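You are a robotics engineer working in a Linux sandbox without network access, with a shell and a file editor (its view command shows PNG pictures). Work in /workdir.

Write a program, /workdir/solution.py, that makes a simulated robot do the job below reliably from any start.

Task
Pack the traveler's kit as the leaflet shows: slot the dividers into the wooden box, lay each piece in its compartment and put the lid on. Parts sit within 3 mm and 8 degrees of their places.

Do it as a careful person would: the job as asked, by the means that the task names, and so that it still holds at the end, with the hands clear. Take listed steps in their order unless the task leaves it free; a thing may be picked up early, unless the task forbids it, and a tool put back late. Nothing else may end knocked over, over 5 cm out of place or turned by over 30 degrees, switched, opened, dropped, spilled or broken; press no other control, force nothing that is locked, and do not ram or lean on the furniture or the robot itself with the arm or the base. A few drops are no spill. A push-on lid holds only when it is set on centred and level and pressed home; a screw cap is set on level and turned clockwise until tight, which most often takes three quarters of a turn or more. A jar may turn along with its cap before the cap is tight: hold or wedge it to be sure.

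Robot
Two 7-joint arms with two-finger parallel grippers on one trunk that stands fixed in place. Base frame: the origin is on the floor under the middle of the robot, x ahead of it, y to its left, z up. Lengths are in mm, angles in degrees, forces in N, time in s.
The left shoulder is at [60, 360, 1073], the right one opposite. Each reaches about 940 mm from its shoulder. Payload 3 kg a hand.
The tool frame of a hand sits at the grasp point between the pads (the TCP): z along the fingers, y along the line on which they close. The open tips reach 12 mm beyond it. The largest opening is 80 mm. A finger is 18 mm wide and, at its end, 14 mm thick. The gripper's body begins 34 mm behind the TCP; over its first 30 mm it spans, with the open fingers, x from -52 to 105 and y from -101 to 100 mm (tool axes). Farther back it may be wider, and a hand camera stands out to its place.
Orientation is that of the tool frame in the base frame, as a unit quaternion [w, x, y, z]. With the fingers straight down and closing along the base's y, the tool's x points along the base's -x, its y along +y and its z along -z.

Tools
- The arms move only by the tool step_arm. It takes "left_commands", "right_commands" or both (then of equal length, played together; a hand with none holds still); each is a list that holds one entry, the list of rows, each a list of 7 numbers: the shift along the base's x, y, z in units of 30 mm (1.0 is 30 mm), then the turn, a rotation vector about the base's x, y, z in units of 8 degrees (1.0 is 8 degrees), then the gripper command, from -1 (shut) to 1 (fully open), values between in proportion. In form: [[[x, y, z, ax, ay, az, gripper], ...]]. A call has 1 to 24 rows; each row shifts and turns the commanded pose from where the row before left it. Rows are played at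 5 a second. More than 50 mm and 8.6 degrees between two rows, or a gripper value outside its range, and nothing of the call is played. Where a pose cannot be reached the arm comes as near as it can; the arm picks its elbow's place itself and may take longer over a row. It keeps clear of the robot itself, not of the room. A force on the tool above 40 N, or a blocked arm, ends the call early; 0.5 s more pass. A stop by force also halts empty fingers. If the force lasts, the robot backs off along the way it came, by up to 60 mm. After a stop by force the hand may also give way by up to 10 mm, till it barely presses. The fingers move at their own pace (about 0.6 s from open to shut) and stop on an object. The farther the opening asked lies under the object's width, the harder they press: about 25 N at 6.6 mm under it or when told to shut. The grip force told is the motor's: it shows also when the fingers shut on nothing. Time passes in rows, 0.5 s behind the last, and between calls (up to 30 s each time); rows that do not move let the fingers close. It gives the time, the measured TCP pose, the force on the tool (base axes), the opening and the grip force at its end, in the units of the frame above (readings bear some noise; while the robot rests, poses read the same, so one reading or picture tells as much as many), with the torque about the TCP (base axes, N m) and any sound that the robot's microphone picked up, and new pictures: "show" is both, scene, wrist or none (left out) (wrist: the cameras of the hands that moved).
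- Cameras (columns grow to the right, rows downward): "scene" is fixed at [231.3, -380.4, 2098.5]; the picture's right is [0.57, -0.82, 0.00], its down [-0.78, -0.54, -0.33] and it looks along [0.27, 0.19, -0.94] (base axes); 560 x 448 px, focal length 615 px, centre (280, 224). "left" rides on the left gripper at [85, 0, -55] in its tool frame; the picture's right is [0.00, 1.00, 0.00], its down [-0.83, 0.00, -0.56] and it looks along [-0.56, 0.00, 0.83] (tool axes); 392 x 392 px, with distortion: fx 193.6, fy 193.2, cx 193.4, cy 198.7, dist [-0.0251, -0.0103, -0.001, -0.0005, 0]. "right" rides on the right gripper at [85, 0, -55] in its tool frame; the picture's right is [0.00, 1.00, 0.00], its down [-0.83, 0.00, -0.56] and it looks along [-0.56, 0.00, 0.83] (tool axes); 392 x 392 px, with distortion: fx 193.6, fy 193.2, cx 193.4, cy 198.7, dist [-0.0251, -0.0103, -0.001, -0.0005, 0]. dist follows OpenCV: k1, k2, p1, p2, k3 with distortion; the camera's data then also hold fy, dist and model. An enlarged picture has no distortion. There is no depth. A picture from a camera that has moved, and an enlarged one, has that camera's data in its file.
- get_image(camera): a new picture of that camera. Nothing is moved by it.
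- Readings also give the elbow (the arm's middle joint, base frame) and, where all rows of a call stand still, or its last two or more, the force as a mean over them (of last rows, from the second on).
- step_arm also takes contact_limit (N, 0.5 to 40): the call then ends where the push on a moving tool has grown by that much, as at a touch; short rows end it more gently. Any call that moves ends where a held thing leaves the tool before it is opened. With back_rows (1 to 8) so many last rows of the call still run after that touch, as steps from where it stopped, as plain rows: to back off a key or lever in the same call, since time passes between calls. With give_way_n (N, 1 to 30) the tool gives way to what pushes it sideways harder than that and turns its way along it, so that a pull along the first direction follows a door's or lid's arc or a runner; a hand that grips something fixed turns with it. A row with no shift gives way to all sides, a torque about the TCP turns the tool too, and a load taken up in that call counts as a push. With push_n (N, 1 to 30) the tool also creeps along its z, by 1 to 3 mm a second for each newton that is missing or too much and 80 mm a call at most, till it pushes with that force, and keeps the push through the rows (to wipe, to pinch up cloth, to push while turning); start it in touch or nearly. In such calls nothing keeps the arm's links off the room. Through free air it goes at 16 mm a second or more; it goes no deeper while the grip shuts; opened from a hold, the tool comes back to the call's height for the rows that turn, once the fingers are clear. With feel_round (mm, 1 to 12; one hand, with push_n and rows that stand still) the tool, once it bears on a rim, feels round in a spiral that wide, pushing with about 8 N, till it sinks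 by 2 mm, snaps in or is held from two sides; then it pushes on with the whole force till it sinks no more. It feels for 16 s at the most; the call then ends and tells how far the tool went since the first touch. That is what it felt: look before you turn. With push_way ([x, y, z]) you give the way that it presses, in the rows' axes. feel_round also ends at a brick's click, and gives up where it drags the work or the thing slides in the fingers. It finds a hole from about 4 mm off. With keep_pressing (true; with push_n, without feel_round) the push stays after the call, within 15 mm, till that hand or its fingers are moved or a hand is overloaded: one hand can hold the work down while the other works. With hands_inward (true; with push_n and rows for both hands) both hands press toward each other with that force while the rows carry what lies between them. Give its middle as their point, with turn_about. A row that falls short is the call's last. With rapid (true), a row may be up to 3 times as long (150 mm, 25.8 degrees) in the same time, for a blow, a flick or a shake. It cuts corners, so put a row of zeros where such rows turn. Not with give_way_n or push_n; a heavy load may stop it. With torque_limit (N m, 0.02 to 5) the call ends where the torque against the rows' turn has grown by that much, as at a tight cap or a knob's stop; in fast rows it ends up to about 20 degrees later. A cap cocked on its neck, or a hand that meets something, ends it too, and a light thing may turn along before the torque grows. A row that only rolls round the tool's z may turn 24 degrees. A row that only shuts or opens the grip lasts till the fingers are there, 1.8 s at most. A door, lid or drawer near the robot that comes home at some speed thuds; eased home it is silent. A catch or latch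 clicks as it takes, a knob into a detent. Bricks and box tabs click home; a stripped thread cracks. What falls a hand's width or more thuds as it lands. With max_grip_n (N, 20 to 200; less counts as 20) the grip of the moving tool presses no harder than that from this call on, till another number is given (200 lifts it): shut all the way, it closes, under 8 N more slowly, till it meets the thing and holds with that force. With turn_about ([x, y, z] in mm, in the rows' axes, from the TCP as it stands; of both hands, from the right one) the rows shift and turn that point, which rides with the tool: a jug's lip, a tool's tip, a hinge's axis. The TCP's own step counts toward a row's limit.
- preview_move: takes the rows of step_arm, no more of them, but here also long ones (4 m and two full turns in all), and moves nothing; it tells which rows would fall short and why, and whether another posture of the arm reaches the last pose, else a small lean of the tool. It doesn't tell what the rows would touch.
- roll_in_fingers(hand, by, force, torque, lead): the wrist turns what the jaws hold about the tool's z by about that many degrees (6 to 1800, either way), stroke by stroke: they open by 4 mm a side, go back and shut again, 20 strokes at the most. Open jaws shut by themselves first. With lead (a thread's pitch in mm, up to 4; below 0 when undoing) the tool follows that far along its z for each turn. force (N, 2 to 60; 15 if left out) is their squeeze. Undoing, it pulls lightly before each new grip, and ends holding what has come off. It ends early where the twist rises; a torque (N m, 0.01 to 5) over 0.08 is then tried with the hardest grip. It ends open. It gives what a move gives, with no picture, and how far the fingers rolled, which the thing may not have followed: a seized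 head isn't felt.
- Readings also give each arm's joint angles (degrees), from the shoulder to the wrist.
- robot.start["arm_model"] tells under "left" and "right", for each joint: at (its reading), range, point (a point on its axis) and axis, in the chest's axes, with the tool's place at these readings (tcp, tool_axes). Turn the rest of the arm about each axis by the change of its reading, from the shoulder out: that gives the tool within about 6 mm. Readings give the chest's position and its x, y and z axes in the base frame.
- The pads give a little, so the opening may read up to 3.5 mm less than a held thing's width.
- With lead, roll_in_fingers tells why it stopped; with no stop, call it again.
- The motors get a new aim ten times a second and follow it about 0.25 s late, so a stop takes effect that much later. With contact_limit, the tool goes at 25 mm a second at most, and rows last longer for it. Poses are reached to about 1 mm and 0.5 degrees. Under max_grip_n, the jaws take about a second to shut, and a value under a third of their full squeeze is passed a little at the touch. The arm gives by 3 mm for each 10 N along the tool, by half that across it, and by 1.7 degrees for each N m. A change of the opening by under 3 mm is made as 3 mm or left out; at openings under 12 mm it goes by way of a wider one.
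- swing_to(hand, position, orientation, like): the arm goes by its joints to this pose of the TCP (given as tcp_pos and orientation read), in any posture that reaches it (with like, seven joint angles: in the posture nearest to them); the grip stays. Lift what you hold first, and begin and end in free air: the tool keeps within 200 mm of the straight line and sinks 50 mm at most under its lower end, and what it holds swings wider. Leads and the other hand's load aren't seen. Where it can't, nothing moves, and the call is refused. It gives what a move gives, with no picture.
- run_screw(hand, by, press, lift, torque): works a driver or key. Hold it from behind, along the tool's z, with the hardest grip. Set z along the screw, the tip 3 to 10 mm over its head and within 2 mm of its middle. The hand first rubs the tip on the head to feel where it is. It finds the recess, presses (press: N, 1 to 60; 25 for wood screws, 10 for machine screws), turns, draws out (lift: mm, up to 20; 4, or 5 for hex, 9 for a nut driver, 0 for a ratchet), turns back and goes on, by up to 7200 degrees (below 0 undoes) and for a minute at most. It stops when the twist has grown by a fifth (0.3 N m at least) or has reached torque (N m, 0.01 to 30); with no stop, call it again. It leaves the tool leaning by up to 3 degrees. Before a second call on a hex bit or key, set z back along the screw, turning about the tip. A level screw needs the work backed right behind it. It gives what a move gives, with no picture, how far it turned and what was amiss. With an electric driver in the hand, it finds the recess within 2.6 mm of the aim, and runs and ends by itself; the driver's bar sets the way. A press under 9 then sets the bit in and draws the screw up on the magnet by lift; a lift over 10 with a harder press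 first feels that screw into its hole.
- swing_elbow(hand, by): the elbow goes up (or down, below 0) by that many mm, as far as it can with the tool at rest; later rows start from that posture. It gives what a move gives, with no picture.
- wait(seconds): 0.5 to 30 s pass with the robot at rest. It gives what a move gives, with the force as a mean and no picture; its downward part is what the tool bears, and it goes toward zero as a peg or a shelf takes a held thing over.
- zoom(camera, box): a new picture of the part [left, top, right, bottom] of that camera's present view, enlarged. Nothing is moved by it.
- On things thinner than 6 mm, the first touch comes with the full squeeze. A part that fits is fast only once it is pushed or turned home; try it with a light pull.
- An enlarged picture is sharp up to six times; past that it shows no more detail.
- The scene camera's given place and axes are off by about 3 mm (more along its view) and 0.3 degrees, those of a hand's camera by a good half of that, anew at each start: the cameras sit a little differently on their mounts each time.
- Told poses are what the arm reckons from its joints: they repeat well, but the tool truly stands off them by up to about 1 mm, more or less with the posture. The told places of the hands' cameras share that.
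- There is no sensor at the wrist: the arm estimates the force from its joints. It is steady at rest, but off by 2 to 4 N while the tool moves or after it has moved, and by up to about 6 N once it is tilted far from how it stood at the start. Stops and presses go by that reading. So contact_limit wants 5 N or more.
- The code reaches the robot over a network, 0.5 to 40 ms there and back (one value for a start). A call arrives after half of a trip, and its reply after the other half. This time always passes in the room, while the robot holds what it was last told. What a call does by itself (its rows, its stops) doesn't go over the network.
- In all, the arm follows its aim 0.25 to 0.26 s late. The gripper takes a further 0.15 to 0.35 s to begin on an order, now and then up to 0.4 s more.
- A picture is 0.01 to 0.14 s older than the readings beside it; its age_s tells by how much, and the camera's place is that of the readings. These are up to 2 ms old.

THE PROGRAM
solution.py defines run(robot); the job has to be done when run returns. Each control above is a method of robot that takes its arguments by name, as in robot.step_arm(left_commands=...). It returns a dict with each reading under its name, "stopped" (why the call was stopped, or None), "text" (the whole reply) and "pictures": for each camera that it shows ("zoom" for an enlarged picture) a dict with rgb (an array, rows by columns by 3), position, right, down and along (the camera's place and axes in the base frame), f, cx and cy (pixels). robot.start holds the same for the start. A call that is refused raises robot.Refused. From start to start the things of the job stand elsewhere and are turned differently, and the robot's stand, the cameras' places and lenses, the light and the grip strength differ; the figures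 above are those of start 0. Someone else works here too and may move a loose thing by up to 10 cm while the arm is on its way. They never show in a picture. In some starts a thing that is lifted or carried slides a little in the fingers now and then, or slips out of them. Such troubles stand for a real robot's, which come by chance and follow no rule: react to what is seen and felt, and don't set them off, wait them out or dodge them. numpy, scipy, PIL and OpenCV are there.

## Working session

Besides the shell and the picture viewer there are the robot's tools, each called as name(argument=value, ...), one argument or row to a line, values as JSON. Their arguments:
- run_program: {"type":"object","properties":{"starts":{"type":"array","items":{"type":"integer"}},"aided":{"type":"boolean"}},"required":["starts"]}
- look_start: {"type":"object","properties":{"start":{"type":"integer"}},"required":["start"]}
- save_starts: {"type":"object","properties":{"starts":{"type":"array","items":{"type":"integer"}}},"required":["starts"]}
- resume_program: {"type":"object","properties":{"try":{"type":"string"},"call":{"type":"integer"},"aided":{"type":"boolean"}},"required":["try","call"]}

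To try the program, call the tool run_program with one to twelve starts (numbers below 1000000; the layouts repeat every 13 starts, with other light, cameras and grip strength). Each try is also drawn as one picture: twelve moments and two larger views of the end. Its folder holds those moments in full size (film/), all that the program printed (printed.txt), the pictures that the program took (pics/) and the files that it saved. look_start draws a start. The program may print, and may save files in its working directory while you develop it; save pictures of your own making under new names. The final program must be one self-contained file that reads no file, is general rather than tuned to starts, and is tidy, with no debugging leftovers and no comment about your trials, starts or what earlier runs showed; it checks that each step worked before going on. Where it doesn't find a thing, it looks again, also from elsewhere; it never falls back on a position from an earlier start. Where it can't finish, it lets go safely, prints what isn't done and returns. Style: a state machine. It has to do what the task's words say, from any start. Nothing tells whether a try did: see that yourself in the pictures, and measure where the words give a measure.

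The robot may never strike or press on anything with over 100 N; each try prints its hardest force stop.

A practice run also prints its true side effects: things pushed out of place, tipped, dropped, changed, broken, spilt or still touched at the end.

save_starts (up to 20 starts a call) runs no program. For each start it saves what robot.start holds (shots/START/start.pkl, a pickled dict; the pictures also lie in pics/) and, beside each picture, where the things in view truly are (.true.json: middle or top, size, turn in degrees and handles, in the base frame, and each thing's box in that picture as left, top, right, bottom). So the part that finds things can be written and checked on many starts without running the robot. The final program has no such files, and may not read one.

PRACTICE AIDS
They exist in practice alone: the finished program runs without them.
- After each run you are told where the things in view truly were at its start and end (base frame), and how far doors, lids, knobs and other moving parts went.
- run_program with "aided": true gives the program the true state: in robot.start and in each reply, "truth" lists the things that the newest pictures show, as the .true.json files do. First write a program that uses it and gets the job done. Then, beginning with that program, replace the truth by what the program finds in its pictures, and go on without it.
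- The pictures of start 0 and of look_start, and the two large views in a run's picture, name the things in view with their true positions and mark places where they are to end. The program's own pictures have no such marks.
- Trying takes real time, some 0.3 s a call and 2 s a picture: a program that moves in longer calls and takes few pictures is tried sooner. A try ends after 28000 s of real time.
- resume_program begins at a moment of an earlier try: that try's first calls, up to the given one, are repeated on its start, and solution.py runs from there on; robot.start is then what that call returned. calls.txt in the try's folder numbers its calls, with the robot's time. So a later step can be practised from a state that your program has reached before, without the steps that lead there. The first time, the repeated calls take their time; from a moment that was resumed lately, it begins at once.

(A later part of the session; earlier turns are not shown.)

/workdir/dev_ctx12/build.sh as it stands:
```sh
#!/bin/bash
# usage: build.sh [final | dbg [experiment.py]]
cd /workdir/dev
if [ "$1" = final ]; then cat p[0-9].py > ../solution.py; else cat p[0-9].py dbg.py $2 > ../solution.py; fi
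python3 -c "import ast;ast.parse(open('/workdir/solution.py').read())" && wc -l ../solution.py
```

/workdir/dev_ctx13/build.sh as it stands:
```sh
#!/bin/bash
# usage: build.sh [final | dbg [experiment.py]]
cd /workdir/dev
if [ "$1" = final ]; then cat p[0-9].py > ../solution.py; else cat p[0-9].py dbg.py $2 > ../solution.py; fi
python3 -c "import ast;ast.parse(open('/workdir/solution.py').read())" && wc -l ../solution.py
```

```bash
cd /workdir && sed -n 1,420p dev/p5.py
```

```text
# ---------------------------------------------------------------------------------- the job

PARK = {"left": (430, 430, 1050), "right": (480, -340, 1020)}
OUTLOOKS = [[(568, 37, 1085, 38), (673, -161, 1085, 18), (705, -382, 1085, -2)],
            [(560, 110, 1050, 25), (690, -40, 1050, 0), (720, -230, 1050, 10), (690, -380, 1050, -25)]]
SEARCH_ORDER = ["lid", "divider rest", "pink tickets", "stamp box", "teal tape", "red tape", "tree tin",
                "manila tags", "key rest", "bee tin"]
OFFER = frame((600, 30, 1010), -150, 0, -90)  # how the left hand holds a fallen divider out to the right one
REST_SLOTS, REST_FLOOR, KEY_BED = (34, 0, -34), 4, 11
UNDER_RIM = 30.0
SEEN = 0.45
MOST_SETBACKS, MOST_ATTEMPTS = 25, 16


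def sideways(name, off):
    """How far a divider's worse end lies beside its slot."""
    return abs(off[1, 3]) + abs(off[1, 0]) * KINDS[name].size[0] / 2


def seated(name, held):
    """A thing's pose in the tool frame once the pads have centred and squared it."""
    held = held.copy()
    if not KINDS[name].round and name != "lid":
        held = held @ frame(yaw=-wrap(np.degrees(np.arctan2(held[1, 0], held[1, 1])), 90))
    held[1, 3] = 0
    return held


class Packer:
    """The job as a state machine: each state is a method that returns the next one."""

    def __init__(self, robot):
        self.left, self.right = Arm(robot, "left"), Arm(robot, "right")
        self.arms = {"left": self.left, "right": self.right}
        self.arm = self.left
        self.world = None
        self.todo, self.unchecked, self.passed = list(PLACES), [], set()
        self.arranged, self.box_goal, self.to_clear = False, None, []
        self.name = self.move = self.deliver = None  # the thing at hand, its move and the state that ends this
        self.held = self.first_sight = self.taken_at = None
        self.left_at = {}  # where each thing last left the fingers
        self.hitches = 0  # setbacks since the held thing was taken
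        self.setbacks, self.attempts, self.corrections, self.doubts = Counter(), Counter(), Counter(), Counter()

    # ---- moving and looking

    def park(self):
        self.arm.travel(upright(*PARK[self.arm.hand], 0))

    def use(self, hand):
        if self.arm is not self.arms[hand]:
            self.park()
            self.arm = self.arms[hand]

    def vantage(self, point, height, beyond=45.0):
        """An upright pose within reach and clear of the wall from which the camera sees the point from above."""
        shoulder, yaw = SHOULDERS[self.arm.hand], bearing(self.arm.hand, point)
        far = np.linalg.norm(point[:2] - shoulder[:2])
        radius = min(far + beyond, 770)
        x, y, _ = shoulder + radius * heading(yaw)
        y = max(y, self.world.wall + 130)
        return upright(x, y, TABLE + max(height, 1.4 * (far - radius + 85) - 55), yaw)

    def screens(self, name):
        """What may hide part of that thing: the box, the dividers and a piece that lies on it."""
        hiding = ["box", *DIVIDERS, *self.on_top(name)]
        return [(pose, KINDS[other].blocks) for other, pose in self.world.poses.items()
                if other != name and other in hiding]

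    def masked(self, view):
        """The view, less what the hand holds."""
        if self.held is not None:
            view.screens.append((self.arm.pose @ self.held, KINDS[self.name].blocks))
        return view

    def require(self, name, quality, claim="where it was"):
        """Insists that a fit bears the claim out; each time it did not, a little less will do."""
        if quality < SEEN - 0.06 * min(self.doubts[name], 3):
            self.doubts[name] += 1
            raise Setback(f"the {name} is not {claim}")

    def packed(self):
        return [name for name in PLACES if name not in self.todo]

    def on_top(self, name):
        return [top for top in self.packed() if LIES_ON.get(top) == name]

    def set_box(self, pose):
        self.world.poses["box"] = laid_on(TABLE, pose)
        self.world.poses.update({name: self.world.place(name) for name in self.packed()})

    def check_box(self, shift=6.0, turn=3.0, leniency=-0.1):
        """Measures the box anew; returns its pose as the camera sees it."""
        fittings = [name for name in self.packed() if name in DIVIDERS]
        view = self.masked(self.arm.look())
        searches = (shift, turn, 2), (shift, turn, 0), (2, 1, 1)  # one alone may mix up the two edges of a wall
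        fits = [fit([view], "box", self.world.poses["box"], *ranges, fittings=fittings) for ranges in searches]
        pose, quality = max(fits, key=lambda found: found[1])
        self.require("box", quality + leniency)
        self.set_box(pose)
        return pose

    def box_stands(self):
        """Whether the box still stands on the table, about where it did."""
        try:
            self.check_box()
        except Setback:
            return False
        return True

    def calibrate_on(self, name, pose):
        """Finds how the camera sits on its mount; returns the pictures and the thing's pose."""
        spot = self.vantage(pose[:3, 3], 150, beyond=0)
        views = []
        for turn in (-50, 40, 130):
            self.arm.travel(upright(*spot[:2, 3], TABLE + 150, bearing(self.arm.hand, spot[:3, 3]) + turn))
            views.append(self.arm.look(corners_of(name, pose), 0.05))
        rough = [fit([view], name, pose, 14, 4, 6)[0] for view in views]
        pose = frame((*np.median([p[:2, 3] for p in rough], axis=0), pose[2, 3]), yaw_of(rough[1]))
        pose, mount, quality = calibrate(views, name, pose)
        if quality < 0.6:
            raise Setback(f"the {self.arm.hand} camera could not be checked on the {name}")
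        self.arm.mount[:], self.arm.calibrated = mount, True
        return views, pose

    def find_borders(self, views):
        """Finds the table's wooden trim, in front and at the wall, and the foot of the leaflet."""
        self.right.cast[:] = table_cast(views)
        wood, white = colour_map(views, "wood", TABLE), colour_map(views, "white", TABLE)
        near = border(wood, grid(span(500, 640, 2), [-150]), span(168, 192, 1), span(-250, 250, 10))
        right = border(wood, grid([720], span(-700, -440, 2)), [yaw_of(near) + 90], span(-130, 130, 5))
        far = border(white, grid(span(880, 1020, 2), span(-260, -60, 20)), span(-12, 12, 1), span(-170, 170, 5))
        self.world = World({}, {"near": near, "right": right, "far": far})
        self.right.wall = self.world.wall

    def find_box(self, views, before):
        """The box's pose, the right way round; before is where it last stood, if that is known."""
        fittings = [name for name in self.packed() if name in DIVIDERS]
        box, _ = search(views, KINDS["box"], self.world.inset > 0)
        box, quality = fit(views, "box", box, 14, 6, 4, fittings=fittings if before is None else ())
        if quality < SEEN:
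            raise Setback("the box was not found")
        box = laid_on(TABLE, box)
        if before is not None:
            return same_way(box, before)
        close, box = self.calibrate_on("box", box)
        return box @ frame(yaw=180 * (end_sign(close, "box", box, [(box, WALLS)]) < 0))

    def find_dividers(self, views, rest, names):
        """Which of these dividers stand in which slot of their rest."""
        best = (0, {})
        for turned in (rest, rest @ frame(yaw=90)):
            fits = {(name, slot): fit(views, name, turned @ frame((0, slot, REST_FLOOR)), 7, 3)
                    for name in names for slot in REST_SLOTS}
            for slots in itertools.permutations(REST_SLOTS, len(names)):
                chosen = {name: fits[name, slot] for name, slot in zip(names, slots)}
                merit = sum(chosen[name][1] * (1 + rank / 100) for rank, name in enumerate(names))  # last ones first
                best = max(best, (merit, chosen), key=lambda entry: entry[0])
        return {name: pose for name, (pose, quality) in best[1].items() if quality > SEEN - 0.05}

    def find_things(self, views, wanted, known):
        """Looks for each thing where it is known to have been, then all over the table."""
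        poses, free = self.world.poses, np.uint8(self.world.inset > 0)
        paint(free, footprint("box", poses["box"], 8), 0)

        def confirm(name, guesses, least):
            merit = best = 0
            for count, (guess, match) in enumerate(guesses, 1):
                pose, quality = fit(views, name, guess, 6, 6 if KINDS[name].turn else 0)
                if quality > least and quality + match > merit:
                    poses[name], merit, best = pose, quality + match, quality
                if count >= 3 and best > SEEN:
                    break
            if best:
                paint(free, footprint(name, poses[name], 10), 0)
            return bool(best)

        names = [name for name in SEARCH_ORDER if name in wanted or "rest" in name]
        stayed = [name for name in names if name in known and confirm(name, [(laid_on(TABLE, known[name]), 0)], 0.55)]
        for name in [name for name in names if name not in stayed]:
            confirm(name, likely_spots(views, name, free.copy()), 0.2)
        dividers = [name for name in DIVIDERS if name in wanted]
        if dividers and "divider rest" in poses:
            poses.update(self.find_dividers(views, poses["divider rest"], dividers))
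        if "key" in wanted and "key rest" in poses:  # too thin to be seen from afar; a close look comes later
            set_aside = "key" in known and known["key"][2, 3] < TABLE + 3 and self.name != "key"
            poses["key"] = known["key"] if set_aside else shifted(poses["key rest"], KEY_BED * UP)

    def find_stray(self, name, last):
        """Looks closely from two sides round where a thing was last; it may have fallen on top of others."""
        last = laid_on(TABLE, last)
        area = apply(last, at_height(disc(KINDS[name].size[0] + 170), 0))
        pose, quality = self.sight_stray(name, last, area, 45, 45)
        if name in DIVIDERS and quality > SEEN - 0.1:  # so thin a thing's height takes a sharper, more slanting look
            area = apply(laid_on(pose[2, 3] + 11, pose), at_height(KINDS[name].outline(25), 0))
            closer = self.sight_stray(name, laid_on(TABLE, pose), area, 80, 0)
            pose, quality = closer if closer[1] > SEEN else (pose, quality)
        if quality > SEEN:
            self.world.poses[name] = laid_on(TABLE, pose) if pose[2, 3] < TABLE + 3 and lean_of(pose) < 4 else pose
        return quality > SEEN

    def sight_stray(self, name, last, area, aside, beyond):
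        """The likeliest pose of a fallen thing, and its fit, in pictures of the area from either side."""
        views, others, screens = [], self.world.without(name), self.screens(name)
        for side in (-aside, aside):
            self.arm.travel(self.vantage(apply(last, (0, side, 0)), 250 if name == "lid" else 190, beyond))
            views.append(self.masked(self.arm.look(area, 0)))
        tries = rummage(views, name, last, np.maximum(others.relief(0) - 2, TABLE), screens)
        if name != "lid":  # whose edges may well lie over those of the box
            tries = [(pose, (quality - accounted_for(views, name, pose, others.poses))
                      * wooden(views, name, pose, screens)) for pose, quality in tries]
        return best_of(tries, views, name, screens)

    def pinpoint(self, name, guess):
        """Looks closely at a thing, and wider if it lies well off the guess; returns its pose and fit."""
        screens = self.screens(name)
        view = self.arm.look(corners_of(name, guess), 0.25 if name in PIECES else 0.1)
        if lies_flat(guess):
            return fit([view], name, guess, 5, 3, screens=screens)
        if name in DIVIDERS and inside(self.world.poses["box"], guess):  # the walls hide its ends
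            return fit([view], name, guess, (0, 6), 8, screens=screens)
        first = best_of([identify([view], name, guess, 7, screens)], [view], name, screens)
        if name not in PIECES or first[1] > 0.8:
            return first
        view = self.arm.look(corners_of(name, guess), 0.6)
        nearby = paint(np.zeros(SHAPE, np.uint8), apply(guess, at_height(oblong(36, 36), 0)), 1)
        found = same_way(search([view], KINDS[name], nearby > 0, guess[2, 3])[0], guess)
        rough, _ = best_of([identify([view], name, at, 12, screens) for at in (guess, found)], [view], name, screens)
        view = self.arm.look(corners_of(name, rough), 0.25)
        second = best_of([identify([view], name, rough, 3, screens)], [view], name, screens)
        return first if first[1] > second[1] else second

    def inspect(self, name):
        """Goes to where a thing was last seen and finds how it lies."""
        self.arm.travel(self.vantage(self.world.poses[name][:3, 3], 140 if name in PIECES else 170))
        pose, quality = self.pinpoint(name, self.world.poses[name])
        self.require(name, quality)
        self.world.poses[name] = pose

    def sight_held(self, guess):
        """A view of the held thing, and its pose in the tool frame as seen there."""
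        arm, name = self.arm, self.name
        view = arm.look(corners_of(name, arm.pose @ guess), 0.2)
        seen, quality = fit_held([view], name, arm.pose, guess)
        self.require(name, quality + 0.1, "seen in the fingers")
        return view, seen

    def follow_piece(self):
        """Takes note if the held piece has slid. Its depth is seen with a steady error, so only a change counts."""
        first_view, first = self.first_sight
        view, seen = self.sight_held(first)
        slip = seen @ inverse(first)
        if "tin" in self.name:  # it only fits into its compartment as it was taken
            if self.doubts["seal"] < 3 and seal_moved(first_view, view, self.held):
                self.doubts["seal"] += 1
                raise Setback(f"the {self.name} has moved in the fingers")
        elif np.linalg.norm(slip[:3, 3]) > 1.5 or abs(rotation_vector(slip[:3, :3])[1]) > 3:
            self.held = seated(self.name, slip @ self.held)

    def follow_divider(self):
        """Takes note where the held divider's end is, right under the camera; returns how far it has sunk."""
        arm, (length, _, height), sunk = self.arm, KINDS[self.name].size, 0.0
        end = np.array([np.sign(self.held[0, 0]) * length / 2, 0, height])
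        for window in (16, 7):
            view = arm.look(apply(arm.pose @ self.held, end + grid([-window, window], [0], [0])), 0.2)
            seen, quality = fit_held([view], self.name, arm.pose, self.held)
            if quality > SEEN - 0.1:
                along, _, sunk = apply(seen, end) - apply(self.held, end)
                self.held = shifted(self.held, (along, 0, 0))
        return sunk

    def above_slots(self):
        """Takes the held divider over its place, askew; returns by how much it is turned."""
        skew = (20 if self.name == "long divider" else 26) * np.sign(winding(self.arm.hand, self.move.leave))
        self.arm.travel(self.tool_for(self.place_of_held(), 62, skew) @ frame((-22, 0, 0)), 25)
        return skew

    def line_up(self):
        """Brings the held divider over its slots. False if it hangs so low that it keeps pushing the box along."""
        for _ in range(2):
            self.check_box(9)
            place = self.place_of_held()
            off = inverse(place) @ self.arm.pose @ self.held
            self.held = self.held @ frame((-off[0, 3], 0, 0))  # lengthwise the walls have centred it
            if sideways(self.name, off) < 2.5:
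                return True
            self.arm.move(self.tool_for(place, UNDER_RIM))
        return False

    def sight_place(self, name):
        """A packed thing's place as the camera sees it; that of a piece is told by the walls right round it."""
        box = self.check_box()
        if name in PIECES:
            view = self.arm.look(apply(box @ frame((*PLACES[name][:2, 3], RIM)), at_height(oblong(96, 80), 0)), 0.05)
            closer, quality = fit([view], "box", box, 2, 0, fittings=DIVIDERS)
            box = closer if quality > SEEN else box
        return box @ PLACES[name]

    def tool_for(self, place, height=0.0, turn=0.0):
        """The tool's pose with the held thing so high over its place, and turned."""
        return place @ frame((0, 0, height), turn) @ inverse(self.held)

    def place_of_held(self):
        """The held thing's place, the way round that was planned."""
        places = [self.world.place(self.name) @ frame(yaw=yaw) for yaw in own_turns(self.name)]
        return min(places, key=lambda place: abs(wrap(yaw_of(place) - yaw_of(self.move.leave @ self.held))))

    def let_go(self, opening):
        self.world.poses[self.name] = self.left_at[self.name] = self.arm.pose @ self.held
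        self.held = None
        self.arm.grip(opening, 3)

    def set_down(self):
        """Returns the held thing to where it was taken."""
        arm = self.arm
        for aside in (0, 1.2, -1.2):
            spot = self.taken_at @ frame((0, aside, 0))
            self.arm.travel(shifted(spot, 20 * UP), 25)
            if arm.touch(spot, 8) < 4:
                break
        self.let_go(self.move.opening)

    def done_with(self, name):
        """Counts a thing as packed but not yet checked; before the lid goes on, all pieces are checked again."""
        self.todo.remove(name)
        self.unchecked.insert(0, name)
        if self.todo == ["lid"]:
            self.unchecked += [other for other in PIECES[::-1] if other not in (name, "teal tape")]
        self.set_box(self.world.poses["box"])

    def not_done(self, name):
        self.unchecked = []
        self.passed.discard(name)
        self.todo = [other for other in PLACES if other in self.todo or other == name]

    # ---- states

    def begin(self):
        self.use("right")
        return self.survey

    def survey(self):
        """Finds the table's borders and all things that are not yet packed."""
        if self.name == "lid" and self.world.poses.get("lid", frame())[2, 3] > TABLE + 5:
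            return self.seek_lid
        if self.held is None:
            self.use("right")
            self.arm.opening = 80
        name, known, views = self.name, self.world.poses if self.world else {}, []
        wanted = [other for other in self.todo if self.held is None or other != name]
        for outlooks in OUTLOOKS:
            for outlook in outlooks:
                self.arm.travel(upright(*outlook))
                views.append(self.masked(self.arm.zoom(78, 0, 230)))
            if not known:
                self.find_borders(views)
            box = self.find_box(views, known.get("box"))
            if not known:  # more exactly, now that the camera's mount is known
                self.find_borders(views)
            self.world.poses = {}
            self.set_box(box)
            self.find_things(views, wanted, known)
            for other in [other for other in wanted if other in known and other in (name, *DIVIDERS)]:
                if other in DIVIDERS and other in self.left_at:
                    self.find_stray(other, self.left_at[other])
                elif other == "key" or other not in self.world.poses:
                    self.find_stray(other, known[other])
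                elif other == name != "lid" and self.setbacks[name] > 2:  # it may not lie as things do at first
                    self.find_stray(name, self.world.poses[name])
            known = {**known, **self.world.poses}
            missing = [other for other in wanted if other not in self.world.poses]
            if not missing:
                break
        else:
            self.world.poses = known
            raise Setback(f"the {missing[0]} was not found")
        if "long divider" in wanted:
            self.inspect("long divider")
        self.arranged = False
        if self.held is None:
            return self.choose
        within_reach = np.isfinite(strain(self.arm.hand, self.tool_for(self.place_of_held())))
        return self.deliver if within_reach and self.hitches < 3 else self.put_back

    def choose(self):
        """Picks the next step and the thing for it."""
        if self.unchecked:
            return self.verify
        if not self.todo:
            return self.finish
        if not self.arranged:
            self.arranged, self.box_goal, self.to_clear = True, None, []
            if not self.world.serves(self.todo, 2):
                plan = self.world.box_goal(self.todo) or self.world.box_goal(self.todo[:1])
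                self.box_goal, self.to_clear = plan or (None, [])
        if self.box_goal is not None and not self.to_clear:
            return self.slide_box
        clearing = bool(self.to_clear)
        self.name = self.to_clear.pop(0) if clearing else self.todo[0]
        self.attempts[self.name] += 1
        if self.attempts[self.name] > MOST_ATTEMPTS:
            return self.finish
        if self.name != "lid":
            self.inspect(self.name)
        return self.plan_clearing if clearing else self.plan_packing

    def plan_packing(self):
        """Finds a way to take the thing straight to its place."""
        name = self.name
        self.move = self.world.packing(name)
        if not self.move:
            return self.plan_clearing
        self.use(self.move.hand)
        if name == "lid" and not self.arm.calibrated:
            self.world.poses[name] = self.calibrate_on(name, self.world.poses[name])[1]
            return self.plan_packing
        if name in DIVIDERS:
            self.deliver = self.hand_over if lies_flat(self.world.poses[name]) else self.level
```

```bash
cd /workdir && sed -n 420,790p dev/p5.py
```

```text
            self.deliver = self.hand_over if lies_flat(self.world.poses[name]) else self.level
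        else:
            self.deliver = self.fit_lid if name == "lid" else self.lay
        return self.fetch

    def plan_clearing(self):
        """Finds a way to get a piece to a better spot, or names another that has to go first."""
        name, world = self.name, self.world
        if name in PIECES and not inside(world.poses["box"], world.poses[name]):
            self.move = world.staging(name, self.box_goal)
            if self.move:
                self.deliver = self.stage
                return self.fetch
            ways = world.fetching(name)
            if not ways and self.box_goal is None and self.doubts["room"] < 2 and world.without("box").fetching(name):
                self.doubts["room"] += 1
                self.box_goal, self.to_clear = world.box_goal(self.todo, name) or (None, [])
                if self.box_goal is not None:
                    return self.choose
            self.move = world.pulling(name) if not ways or self.doubts["way"] else None
            if self.move:
                self.arranged = self.box_goal is None
                return self.hook if "tape" in name else self.drag
        if name == "first short divider" and world.packing(twin := "second short divider"):
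            world.poses[name], world.poses[twin] = world.poses[twin], world.poses[name]
            self.left_at[twin] = self.left_at.pop(name, world.poses[twin])
            return self.choose
        blocker = world.blocker(name)
        if not blocker:
            self.doubts["way"] += 1
            raise Setback(f"no way to the {name} was found")
        self.to_clear[:0] = [blocker, name] if self.box_goal is not None else [blocker]
        return self.choose

    def slide_box(self):
        """Pulls the box by a wall to where all its places can be reached."""
        self.use("right")
        arm = self.arm
        self.arm.travel(self.vantage(self.world.poses["box"][:3, 3], 170, 0))
        self.check_box()
        move = self.world.sliding(self.box_goal)
        if not move:
            raise Setback("no way to the box was found")
        arm.opening = move.opening
        self.arm.travel(aloft(move.take))
        self.check_box(8, leniency=0.25)
        if arm.touch(move.take, 8) > 2.5 or not 3 < arm.grip(0) < 8:
            raise Setback("the fingers did not get the box's wall")
        arm.move(move.leave, 6, 1.5)
        arm.grip(move.opening)
        self.set_box(self.box_goal)
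        self.box_goal = None
        self.arm.travel(self.vantage(self.world.poses["box"][:3, 3], 170, 0))
        self.check_box(15, 8)
        return self.choose

    def hover(self):
        """Goes over the thing at hand and sees once more that it is there; returns its pose and the tool's for it."""
        arm, name, move = self.arm, self.name, self.move
        pose = self.world.poses[name]
        arm.opening = max(move.opening, 40)
        self.arm.travel(aloft(shifted(move.take, 35 * UP)))
        view = arm.look(corners_of(name, pose), 0.25)
        shift, turn = (0, 5) if name in DIVIDERS else 5, 4 if KINDS[name].turn else 0
        seen, quality = fit([view], name, pose, shift, turn, screens=self.screens(name))
        self.require(name, quality + 0.1)
        if name in PIECES and end_sign([view], name, seen) < 0:
            raise Setback(f"the {name} lies the other way round")
        arm.opening = move.opening
        take = seen @ inverse(pose) @ move.take
        arm.move(shifted(take, 18 * UP), 20)
        return seen, take

    def grasp(self):
        """Shuts the fingers on the thing at hand; returns its pose in the tool frame."""
        arm, name = self.arm, self.name
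        seen, take = self.hover()
        if arm.touch(take, 10) > (4 if lies_flat(seen) else 2.5):
            raise Setback(f"the fingers met something on their way down to the {name}")
        if arm.grip(0) < 1:
            raise Setback(f"the fingers found no {name}")
        face = upper_face(seen) if lies_flat(seen) else frame()
        return seated(name, inverse(arm.pose) @ seen @ face) @ inverse(face)

    def fetch(self):
        """Grasps the thing at hand and lifts it."""
        arm, name, held = self.arm, self.name, self.grasp()
        if self.deliver == self.lay:
            self.first_sight = self.sight_held(held)
        self.held, self.taken_at, self.hitches = held, arm.pose, 0
        in_box = inside(self.world.poses["box"], self.world.poses.pop(name))
        arm.rise(15, 5)
        if name == "lid":  # it may hang aslant
            arm.rise(45)
        if self.deliver == self.level and in_box and not self.box_stands():
            arm.touch(self.taken_at, 10)
            self.let_go(16)
            raise Setback(f"the {name} is wedged in the box")
        return self.deliver

    def hand_over(self):
        """Turns the fallen divider upright with the left hand, and has the right one take it from above."""
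        left, right, name = self.left, self.right, self.name
        lay_at = self.taken_at @ self.held
        face, on_edge = lay_at @ upper_face(lay_at), left.width < 15
        if on_edge or lean_of(face) > 28:  # drawn off what it leans on, and tipped if need be, it falls flat
            away = unit(face[:3, 2] * (1, 1, 0))
            tip = -12 * on_edge * np.copysign(1, away @ self.taken_at[:3, 1])
            self.taken_at = shifted(self.taken_at, 14 * away + 3 * on_edge * UP) @ frame(roll=tip)
            return self.put_back
        left.travel(upright(*OFFER[:3, 3], -60), 25)
        left.swing(OFFER, left.joints)
        if (left.pose @ self.held)[2, 2] < 0:
            left.roll(-180)
        pinch, standing = self.move, left.pose @ self.held
        self.move = self.world.having(**{name: standing}).packing(name, giver=left.pose) or pinch
        if self.move is pinch:
            raise Setback(f"no way to take the {name} over was found")
        self.arm, self.world.poses[name] = right, standing
        try:
            right.travel(shifted(self.move.take, 120 * UP))
            held = self.grasp()
        except Setback:
            right.grip(30)
            right.rise(120)
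            self.move = pinch
            self.use("left")
            raise
        finally:
            del self.world.poses[name]
        left.grip(40, 3)
        self.held, self.taken_at = held, laid_on(lay_at[2, 3], lay_at) @ inverse(held)
        left.move(left.aim @ frame((0, 0, -120)), 25)
        right.move(shifted(right.aim, (0, -120, 0)), 25)
        left.travel(upright(*PARK["left"], 0))
        return self.level

    def drag(self):
        """Presses the fingertips on a piece and draws it along."""
        arm, name, move = self.arm, self.name, self.move
        pose = self.world.poses[name]
        arm.opening = move.opening
        self.arm.travel(shifted(move.take, 12 * UP))
        if not 1.5 < arm.touch(shifted(move.take, -12 * UP), 5, 3) < 16.5:
            raise Setback(f"the fingertips did not meet the {name}")
        arm.press(move.leave @ inverse(move.take) @ shifted(move.take, (arm.aim[2, 3] - move.take[2, 3]) * UP), 8)
        self.world.poses[name] = laid_on(pose[2, 3], arm.pose @ inverse(move.take) @ pose)
        arm.rise(12, 6)
        return self.choose

    def hook(self):
        """Dips a finger into a tape's hole and draws the tape along."""
        arm, name, move = self.arm, self.name, self.move
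        arm.opening = move.opening
        arm.travel(shifted(move.take, (HOOK + 10) * UP))
        if arm.touch(move.take, 5, 3) > HOOK / 2:
            raise Setback(f"the finger did not get into the {name}")
        arm.move(move.leave, 5)
        self.world.poses[name] = move.leave @ inverse(move.take) @ self.world.poses[name]
        arm.rise(HOOK + 10, 5)
        return self.choose

    def stage(self):
        """Sets the held piece down where it can be taken better."""
        arm, leave = self.arm, self.move.leave
        self.arm.travel(shifted(leave, 15 * UP), 25)
        arm.touch(shifted(leave, 0.5 * UP), 6)
        self.let_go(self.move.opening)
        self.world.poses[self.name] = laid_on(TABLE, self.world.poses[self.name])
        return self.choose

    def level(self):
        """Stands the held divider on a wall of the box: that squares it in the fingers and tells how low it hangs."""
        self.attempts[self.name] += 1
        if self.attempts[self.name] > MOST_ATTEMPTS:
            return self.finish
        if self.attempts[self.name] > 2:  # an earlier attempt may have pushed the box
            self.above_slots()
            self.check_box(12, 5)
        place, box = self.place_of_held(), self.world.poses["box"]
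        spots = grid([0], [-70.5, 70.5], [RIM]) if self.name == "long divider" else grid([-115.5, 115.5], [0], [RIM])
        wall = min((shifted(place, spot - place[:3, 3]) for spot in apply(box, spots)),
                   key=lambda wall: strain("right", self.tool_for(wall)) + reach_to(wall) / 1000)
        self.arm.travel(self.tool_for(wall, 28), 25)
        hang = self.arm.touch(self.tool_for(wall, -12), 12) - 12
        if not -8 < hang < 10:
            raise Setback(f"the {self.name} did not meet the box's wall")
        self.held = self.held @ frame((0, 0, -hang))
        return self.slot

    def slot(self):
        """Brings the held divider in askew, straightens it under the rim and lowers it into its slots."""
        arm, name, skew = self.arm, self.name, self.above_slots()
        if self.follow_divider() > 1.5:
            return self.level
        self.check_box()
        place = self.place_of_held()
        arm.move(self.tool_for(place, 46, skew), 10, 4)
        if arm.touch(self.tool_for(place, UNDER_RIM, skew), 6) > 2:
            return self.level
        turns = skew * np.linspace(1, 0, 13) ** 1.5
        arm.follow([self.tool_for(place, UNDER_RIM, turn) for turn in turns])
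        for aside in (0, 1.2, -1.2):
            if not self.line_up():
                break
            place = self.place_of_held() @ frame((0, aside, 0))
            arm.move(self.tool_for(place, 26))
            short = arm.touch(self.tool_for(place, -5), 9, 3) - 5
            if short > 3:
                arm.move(self.tool_for(place, UNDER_RIM), 5)
                if self.box_stands():
                    continue
                short = arm.touch(self.tool_for(place, -8), 20, 3) - 8  # it is stuck, and the box came up with it
            self.let_go(16)
            self.world.poses[name] = place
            if short < 3:
                self.done_with(name)
            return self.choose
        arm.follow([self.tool_for(self.place_of_held(), UNDER_RIM, turn) for turn in turns[::-1]])
        return self.level

    def lay(self):
        """Lowers the held piece into its compartment as far as the fingers fit, and lets it go."""
        arm, name = self.arm, self.name
        self.arm.travel(aloft(self.tool_for(self.place_of_held())), 25)
        self.follow_piece()
        self.check_box()
        pose, place = arm.pose @ self.held, self.place_of_held()
        middle = apply(pose, (0, 0, KINDS[name].size[2] / 2))
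        turn = wrap(yaw_of(place) - yaw_of(pose))
        release = frame(place[:3, 3], turn) @ frame(-middle) @ arm.pose
        release[:3, :3] = upright(0, 0, 0, twist_of(release))[:3, :3]
        release[2, 3] = place[2, 3] + KINDS[name].size[2] - HOLDS[name][0] + TIP + HOLDS[name][1]
        arm.move(shifted(release, (TABLE + RIM + TIP + 16 - release[2, 3]) * UP), 10)
        arm.touch(release, 6)
        self.let_go(KINDS[name].size[1] + 1.5 if name != "key" else 14)
        self.done_with(name)
        arm.rise(25, 10)
        return self.choose

    def verify(self):
        """Measures how a packed thing lies, and has it set right if it is off."""
        name = self.name = self.unchecked[0]
        self.arm.travel(aloft(self.arm.aim))
        self.arm.opening = 80
        self.arm.travel(self.vantage(self.world.place(name)[:3, 3], 140 if name in PIECES else 170))
        place = self.sight_place(name)
        pose, quality = self.pinpoint(name, place)
        if quality < SEEN - 0.1:
            self.not_done(name)
            raise Setback(f"the {name} is not in its compartment")
        off = inverse(place) @ pose
        if name in DIVIDERS:
            error = sideways(name, off) / 4
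        else:
            error = max(np.linalg.norm(off[:2, 3]) / 3, abs(yaw_of(off)) / 8 * ("tape" not in name))
        place, retake = self.world.place(name), name in DIVIDERS or name in LIES_ON
        self.world.poses[name], self.move = place @ off, None
        exacting = name in PIECES and self.corrections[name] < 3
        if error > ((0.7 if name in self.passed else 0.6) if exacting else 1):
            self.corrections[name] += 1
            if self.corrections[name] > MOST_ATTEMPTS / 2:
                return self.finish
            stubborn = "tin" in name and self.corrections[name] > 1  # a tin may follow the fingers' turn only in part
            turn = yaw_of(off) * (1 if "tape" in name else -1 if stubborn else 0)
            goals = between(place @ frame(yaw=turn), place @ off, 3)[:2]  # all the way, or else half of it
            self.move = self.world.packing(name) if retake else self.world.dragging(name, goals)
        if self.move and retake:
            self.not_done(name)
        elif self.move:
            self.unchecked += self.on_top(name)
            return self.drag
        elif error > 1:
            raise Setback(f"the {name} can't be reached in its compartment")
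        else:
            self.passed.add(self.unchecked.pop(0))
        return self.choose

    def fit_lid(self):
        """Lowers the lid onto the box till it is felt to be home."""
        arm = self.arm
        for _ in range(3):
            self.arm.travel(self.world.peephole(arm.hand, self.tool_for(self.place_of_held(), 35), self.held), 20)
            self.held = self.sight_held(self.held)[1]
            self.check_box(12, 5)
            place = self.place_of_held()
            arm.move(self.tool_for(place, 16), 15)
            arm.move(self.tool_for(place, 11), 15)
            if arm.touch(self.tool_for(place, -4), 9, 3) - 4 < 2:
                self.let_go(self.move.opening)
                self.world.poses["lid"] = place
                return self.verify_lid
            arm.move(self.tool_for(place, 20), 5)
        raise Setback("the lid did not go home")

    def verify_lid(self):
        """Sees whether the lid lies level on the box; if not, it is taken up again."""
        arm, place = self.arm, self.world.poses["lid"]
        arm.rise(30, 10)
        arm.opening = 80
        self.arm.travel(self.vantage(place[:3, 3], 190, 0))
        pose, quality = fit([arm.look(corners_of("lid", place), 0.1)], "lid", place, 6, 3, 7, 3)
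        off = inverse(place) @ pose
        if quality < SEEN:
            raise Setback("the lid is not on the box")
        self.world.poses["lid"] = pose
        if off[2, 3] < 3 and lean_of(off) < 1.5:
            self.todo.remove("lid")
        return self.choose

    def seek_lid(self):
        """Looks for a lid that has come down on the box or beside it; the box itself may then be hidden."""
        last = self.world.poses["lid"]
        self.arm.opening = 80
        if self.find_stray("lid", last):
            return self.choose
        self.world.poses["lid"] = laid_on(TABLE, last)
        return self.survey

    def put_back(self):
        self.set_down()
        return self.survey

    def recover(self):
        """Gets clear after a setback, and finds out whether the fingers still hold their thing."""
        arm, name = self.arm, self.name
        self.setbacks[name] += 1
        excess = sum(self.setbacks.values()) - MOST_SETBACKS
        if excess > 0:
            return self.finish if excess < 3 else None
        if self.held is not None and arm.grip(0, 3) < 1:
            self.let_go(self.move.opening)
            if name in PIECES and np.linalg.norm((self.world.poses[name] - self.world.place(name))[:2, 3]) < 25:
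                self.done_with(name)
                return self.choose
        if self.held is None:
            arm.grip(max(arm.width + 8, arm.opening) if arm.opening < 1 else arm.opening)
        arm.move(aloft(arm.aim), 10)
        if self.held is None:
            return self.survey
        self.hitches += 1
        return self.survey if name in DIVIDERS and arm is self.right else self.put_back

    def finish(self):
        """Frees the hand and takes it out of the way."""
        if self.held is not None:
            self.set_down()
        self.park()
        return None


def run(robot):
    packer = Packer(robot)
    state = packer.begin
    while state:
        try:
            state = state()
        except (Setback, robot.Refused) as setback:
            print(f"Setback: {setback}.")
            state = packer.recover
    if packer.todo or packer.unchecked:
        print("Not done:", ", ".join(packer.unchecked + packer.todo))
```

```bash
cd /workdir && cat dev/t/surv.py; time OMP_NUM_THREADS=1 timeout 550 python3 dev/t/surv.py None 2>&1 | tail -40
```

```text
exec(open('/workdir/dev/t/lib.py').read())
import multiprocessing as mp
S=pickle.load(open('/workdir/dev/t/surveys.pkl','rb'))
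_search,_fit=search,fit
def job(a):
    global search,fit
    s,gain=a; D=S[s]; cast=np.zeros(2); vs=[]
    for p in D['pics'][:3]:
        p=dict(p,cast=cast,rgb=np.clip(cv2.imdecode(p['png'],1)*np.array(gain),0,255).astype(np.uint8)); vs.append(mkview(p,D['mount']))
    P=Packer.__new__(Packer); P.right=type('a',(),{'cast':cast})(); P.todo=list(PLACES); P.name=None; P.find_borders(vs)
    T=alltruth(s); M={}; Q={}
    def search(v,k,*a):
        r=_search(v,k,*a); M[[n for n in KINDS if KINDS[n] is k][0]]=r[1]; return r
    def fit(v,n,*a,**k):
        r=_fit(v,n,*a,**k); Q[n]=max(r[1],Q.get(n,0)) if n in DIVIDERS else r[1]; return r
    P.set_box(P.find_box(vs,tpose(T['keepsake box']))); P.find_things(vs,list(PLACES),{})
    bad=[n for n in PLACES if n not in P.world.poses]+[n for n,p in P.world.poses.items() if TN.get(n) in T and np.linalg.norm(p[:2,3]-T[TN[n]]['centre'][:2])>7]
    B=P.world.borders
    return s,gain,bad,M,Q,[B['near'][0,3],B['right'][1,3],B['far'][0,3],yaw_of(B['far'])]
if __name__=='__main__':
    gains=eval(sys.argv[2]) if len(sys.argv)>2 else [(1,1,1)]
    with mp.Pool(2) as P: R=P.map(job,[(s,g) for s in (eval(sys.argv[1]) or S) for g in gains])
    for r in R:
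        if r[2]: print(r[:3])
    for i,t in (3,'match'),(4,'quality'):
        print(t,' '.join(f"{n[:6]}:{min((r[i][n],r[0]) for r in R if n in r[i])[0]:.2f}@{min((r[i][n],r[0]) for r in R if n in r[i])[1]}" for n in KINDS if any(n in r[i] for r in R)))
    for k in range(13):
        b=np.array([r[5] for r in R if r[0]%13==k])
        if len(b) and np.ptp(b,axis=0).max()>6: print('borders',k,b.min(0),b.max(0))
match box:1.12@36 lid:0.50@11 divide:0.29@118 key re:0.47@24 bee ti:0.26@130 tree t:0.00@24 teal t:0.18@43 stamp :0.22@48 pink t:0.13@22 manila:0.15@137 red ta:0.08@46
quality box:0.76@24 lid:0.04@43 divide:0.00@92 key re:0.19@135 long d:0.49@40 first :0.58@57 second:0.58@57 bee ti:0.03@56 tree t:0.65@35 teal t:0.72@105 stamp :0.45@56 pink t:0.75@24 manila:0.68@0 red ta:0.59@46
real	6m28.078s
user	11m43.282s
sys	0m2.083s
```

```bash
cd /workdir && dev/build.sh dbg && awk 'length>120' dev/p?.py; cat dev/inj2.py; cat dev/inj1.py
```

```text
2438 ../solution.py
MOST_SETBACKS = 8
_run0 = _run
def experiment(robot):
    rng = np.random.default_rng(int(abs(robot.start['left_tcp_pos'][0]) * 10 + abs(robot.start['right_tcp_pos'][1]) * 1000))
    for n in DIVIDERS: _INJ.append([n, 'level', int(rng.integers(3, 12))])
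    print(str([i[2] for i in _INJ]))
    ch = Packer.choose
    def choose(s):
        if not s.unchecked and s.todo[0] == 'bee tin': print('dividers done'); s.todo = []; return s.finish
        return ch(s)
    Packer.choose = choose
    _run0(robot)
MOST_SETBACKS = 14
_run0 = _run
def experiment(robot):
    rng = np.random.default_rng(int(abs(robot.start['left_tcp_pos'][0]) * 10 + abs(robot.start['right_tcp_pos'][1]) * 1000))
    _INJ.append(['long divider', 'slot', int(rng.integers(9, 16))])
    _INJ.append([['bee tin', 'tree tin', 'teal tape'][rng.integers(3)], 'lay', int(rng.integers(3, 16))])
    _INJ.append(['key', 'lay', int(rng.integers(2, 9))])
    _INJ.append(['lid', 'fit_lid', int(rng.integers(2, 8))])
    print(str(_INJ))
    _run0(robot)
```

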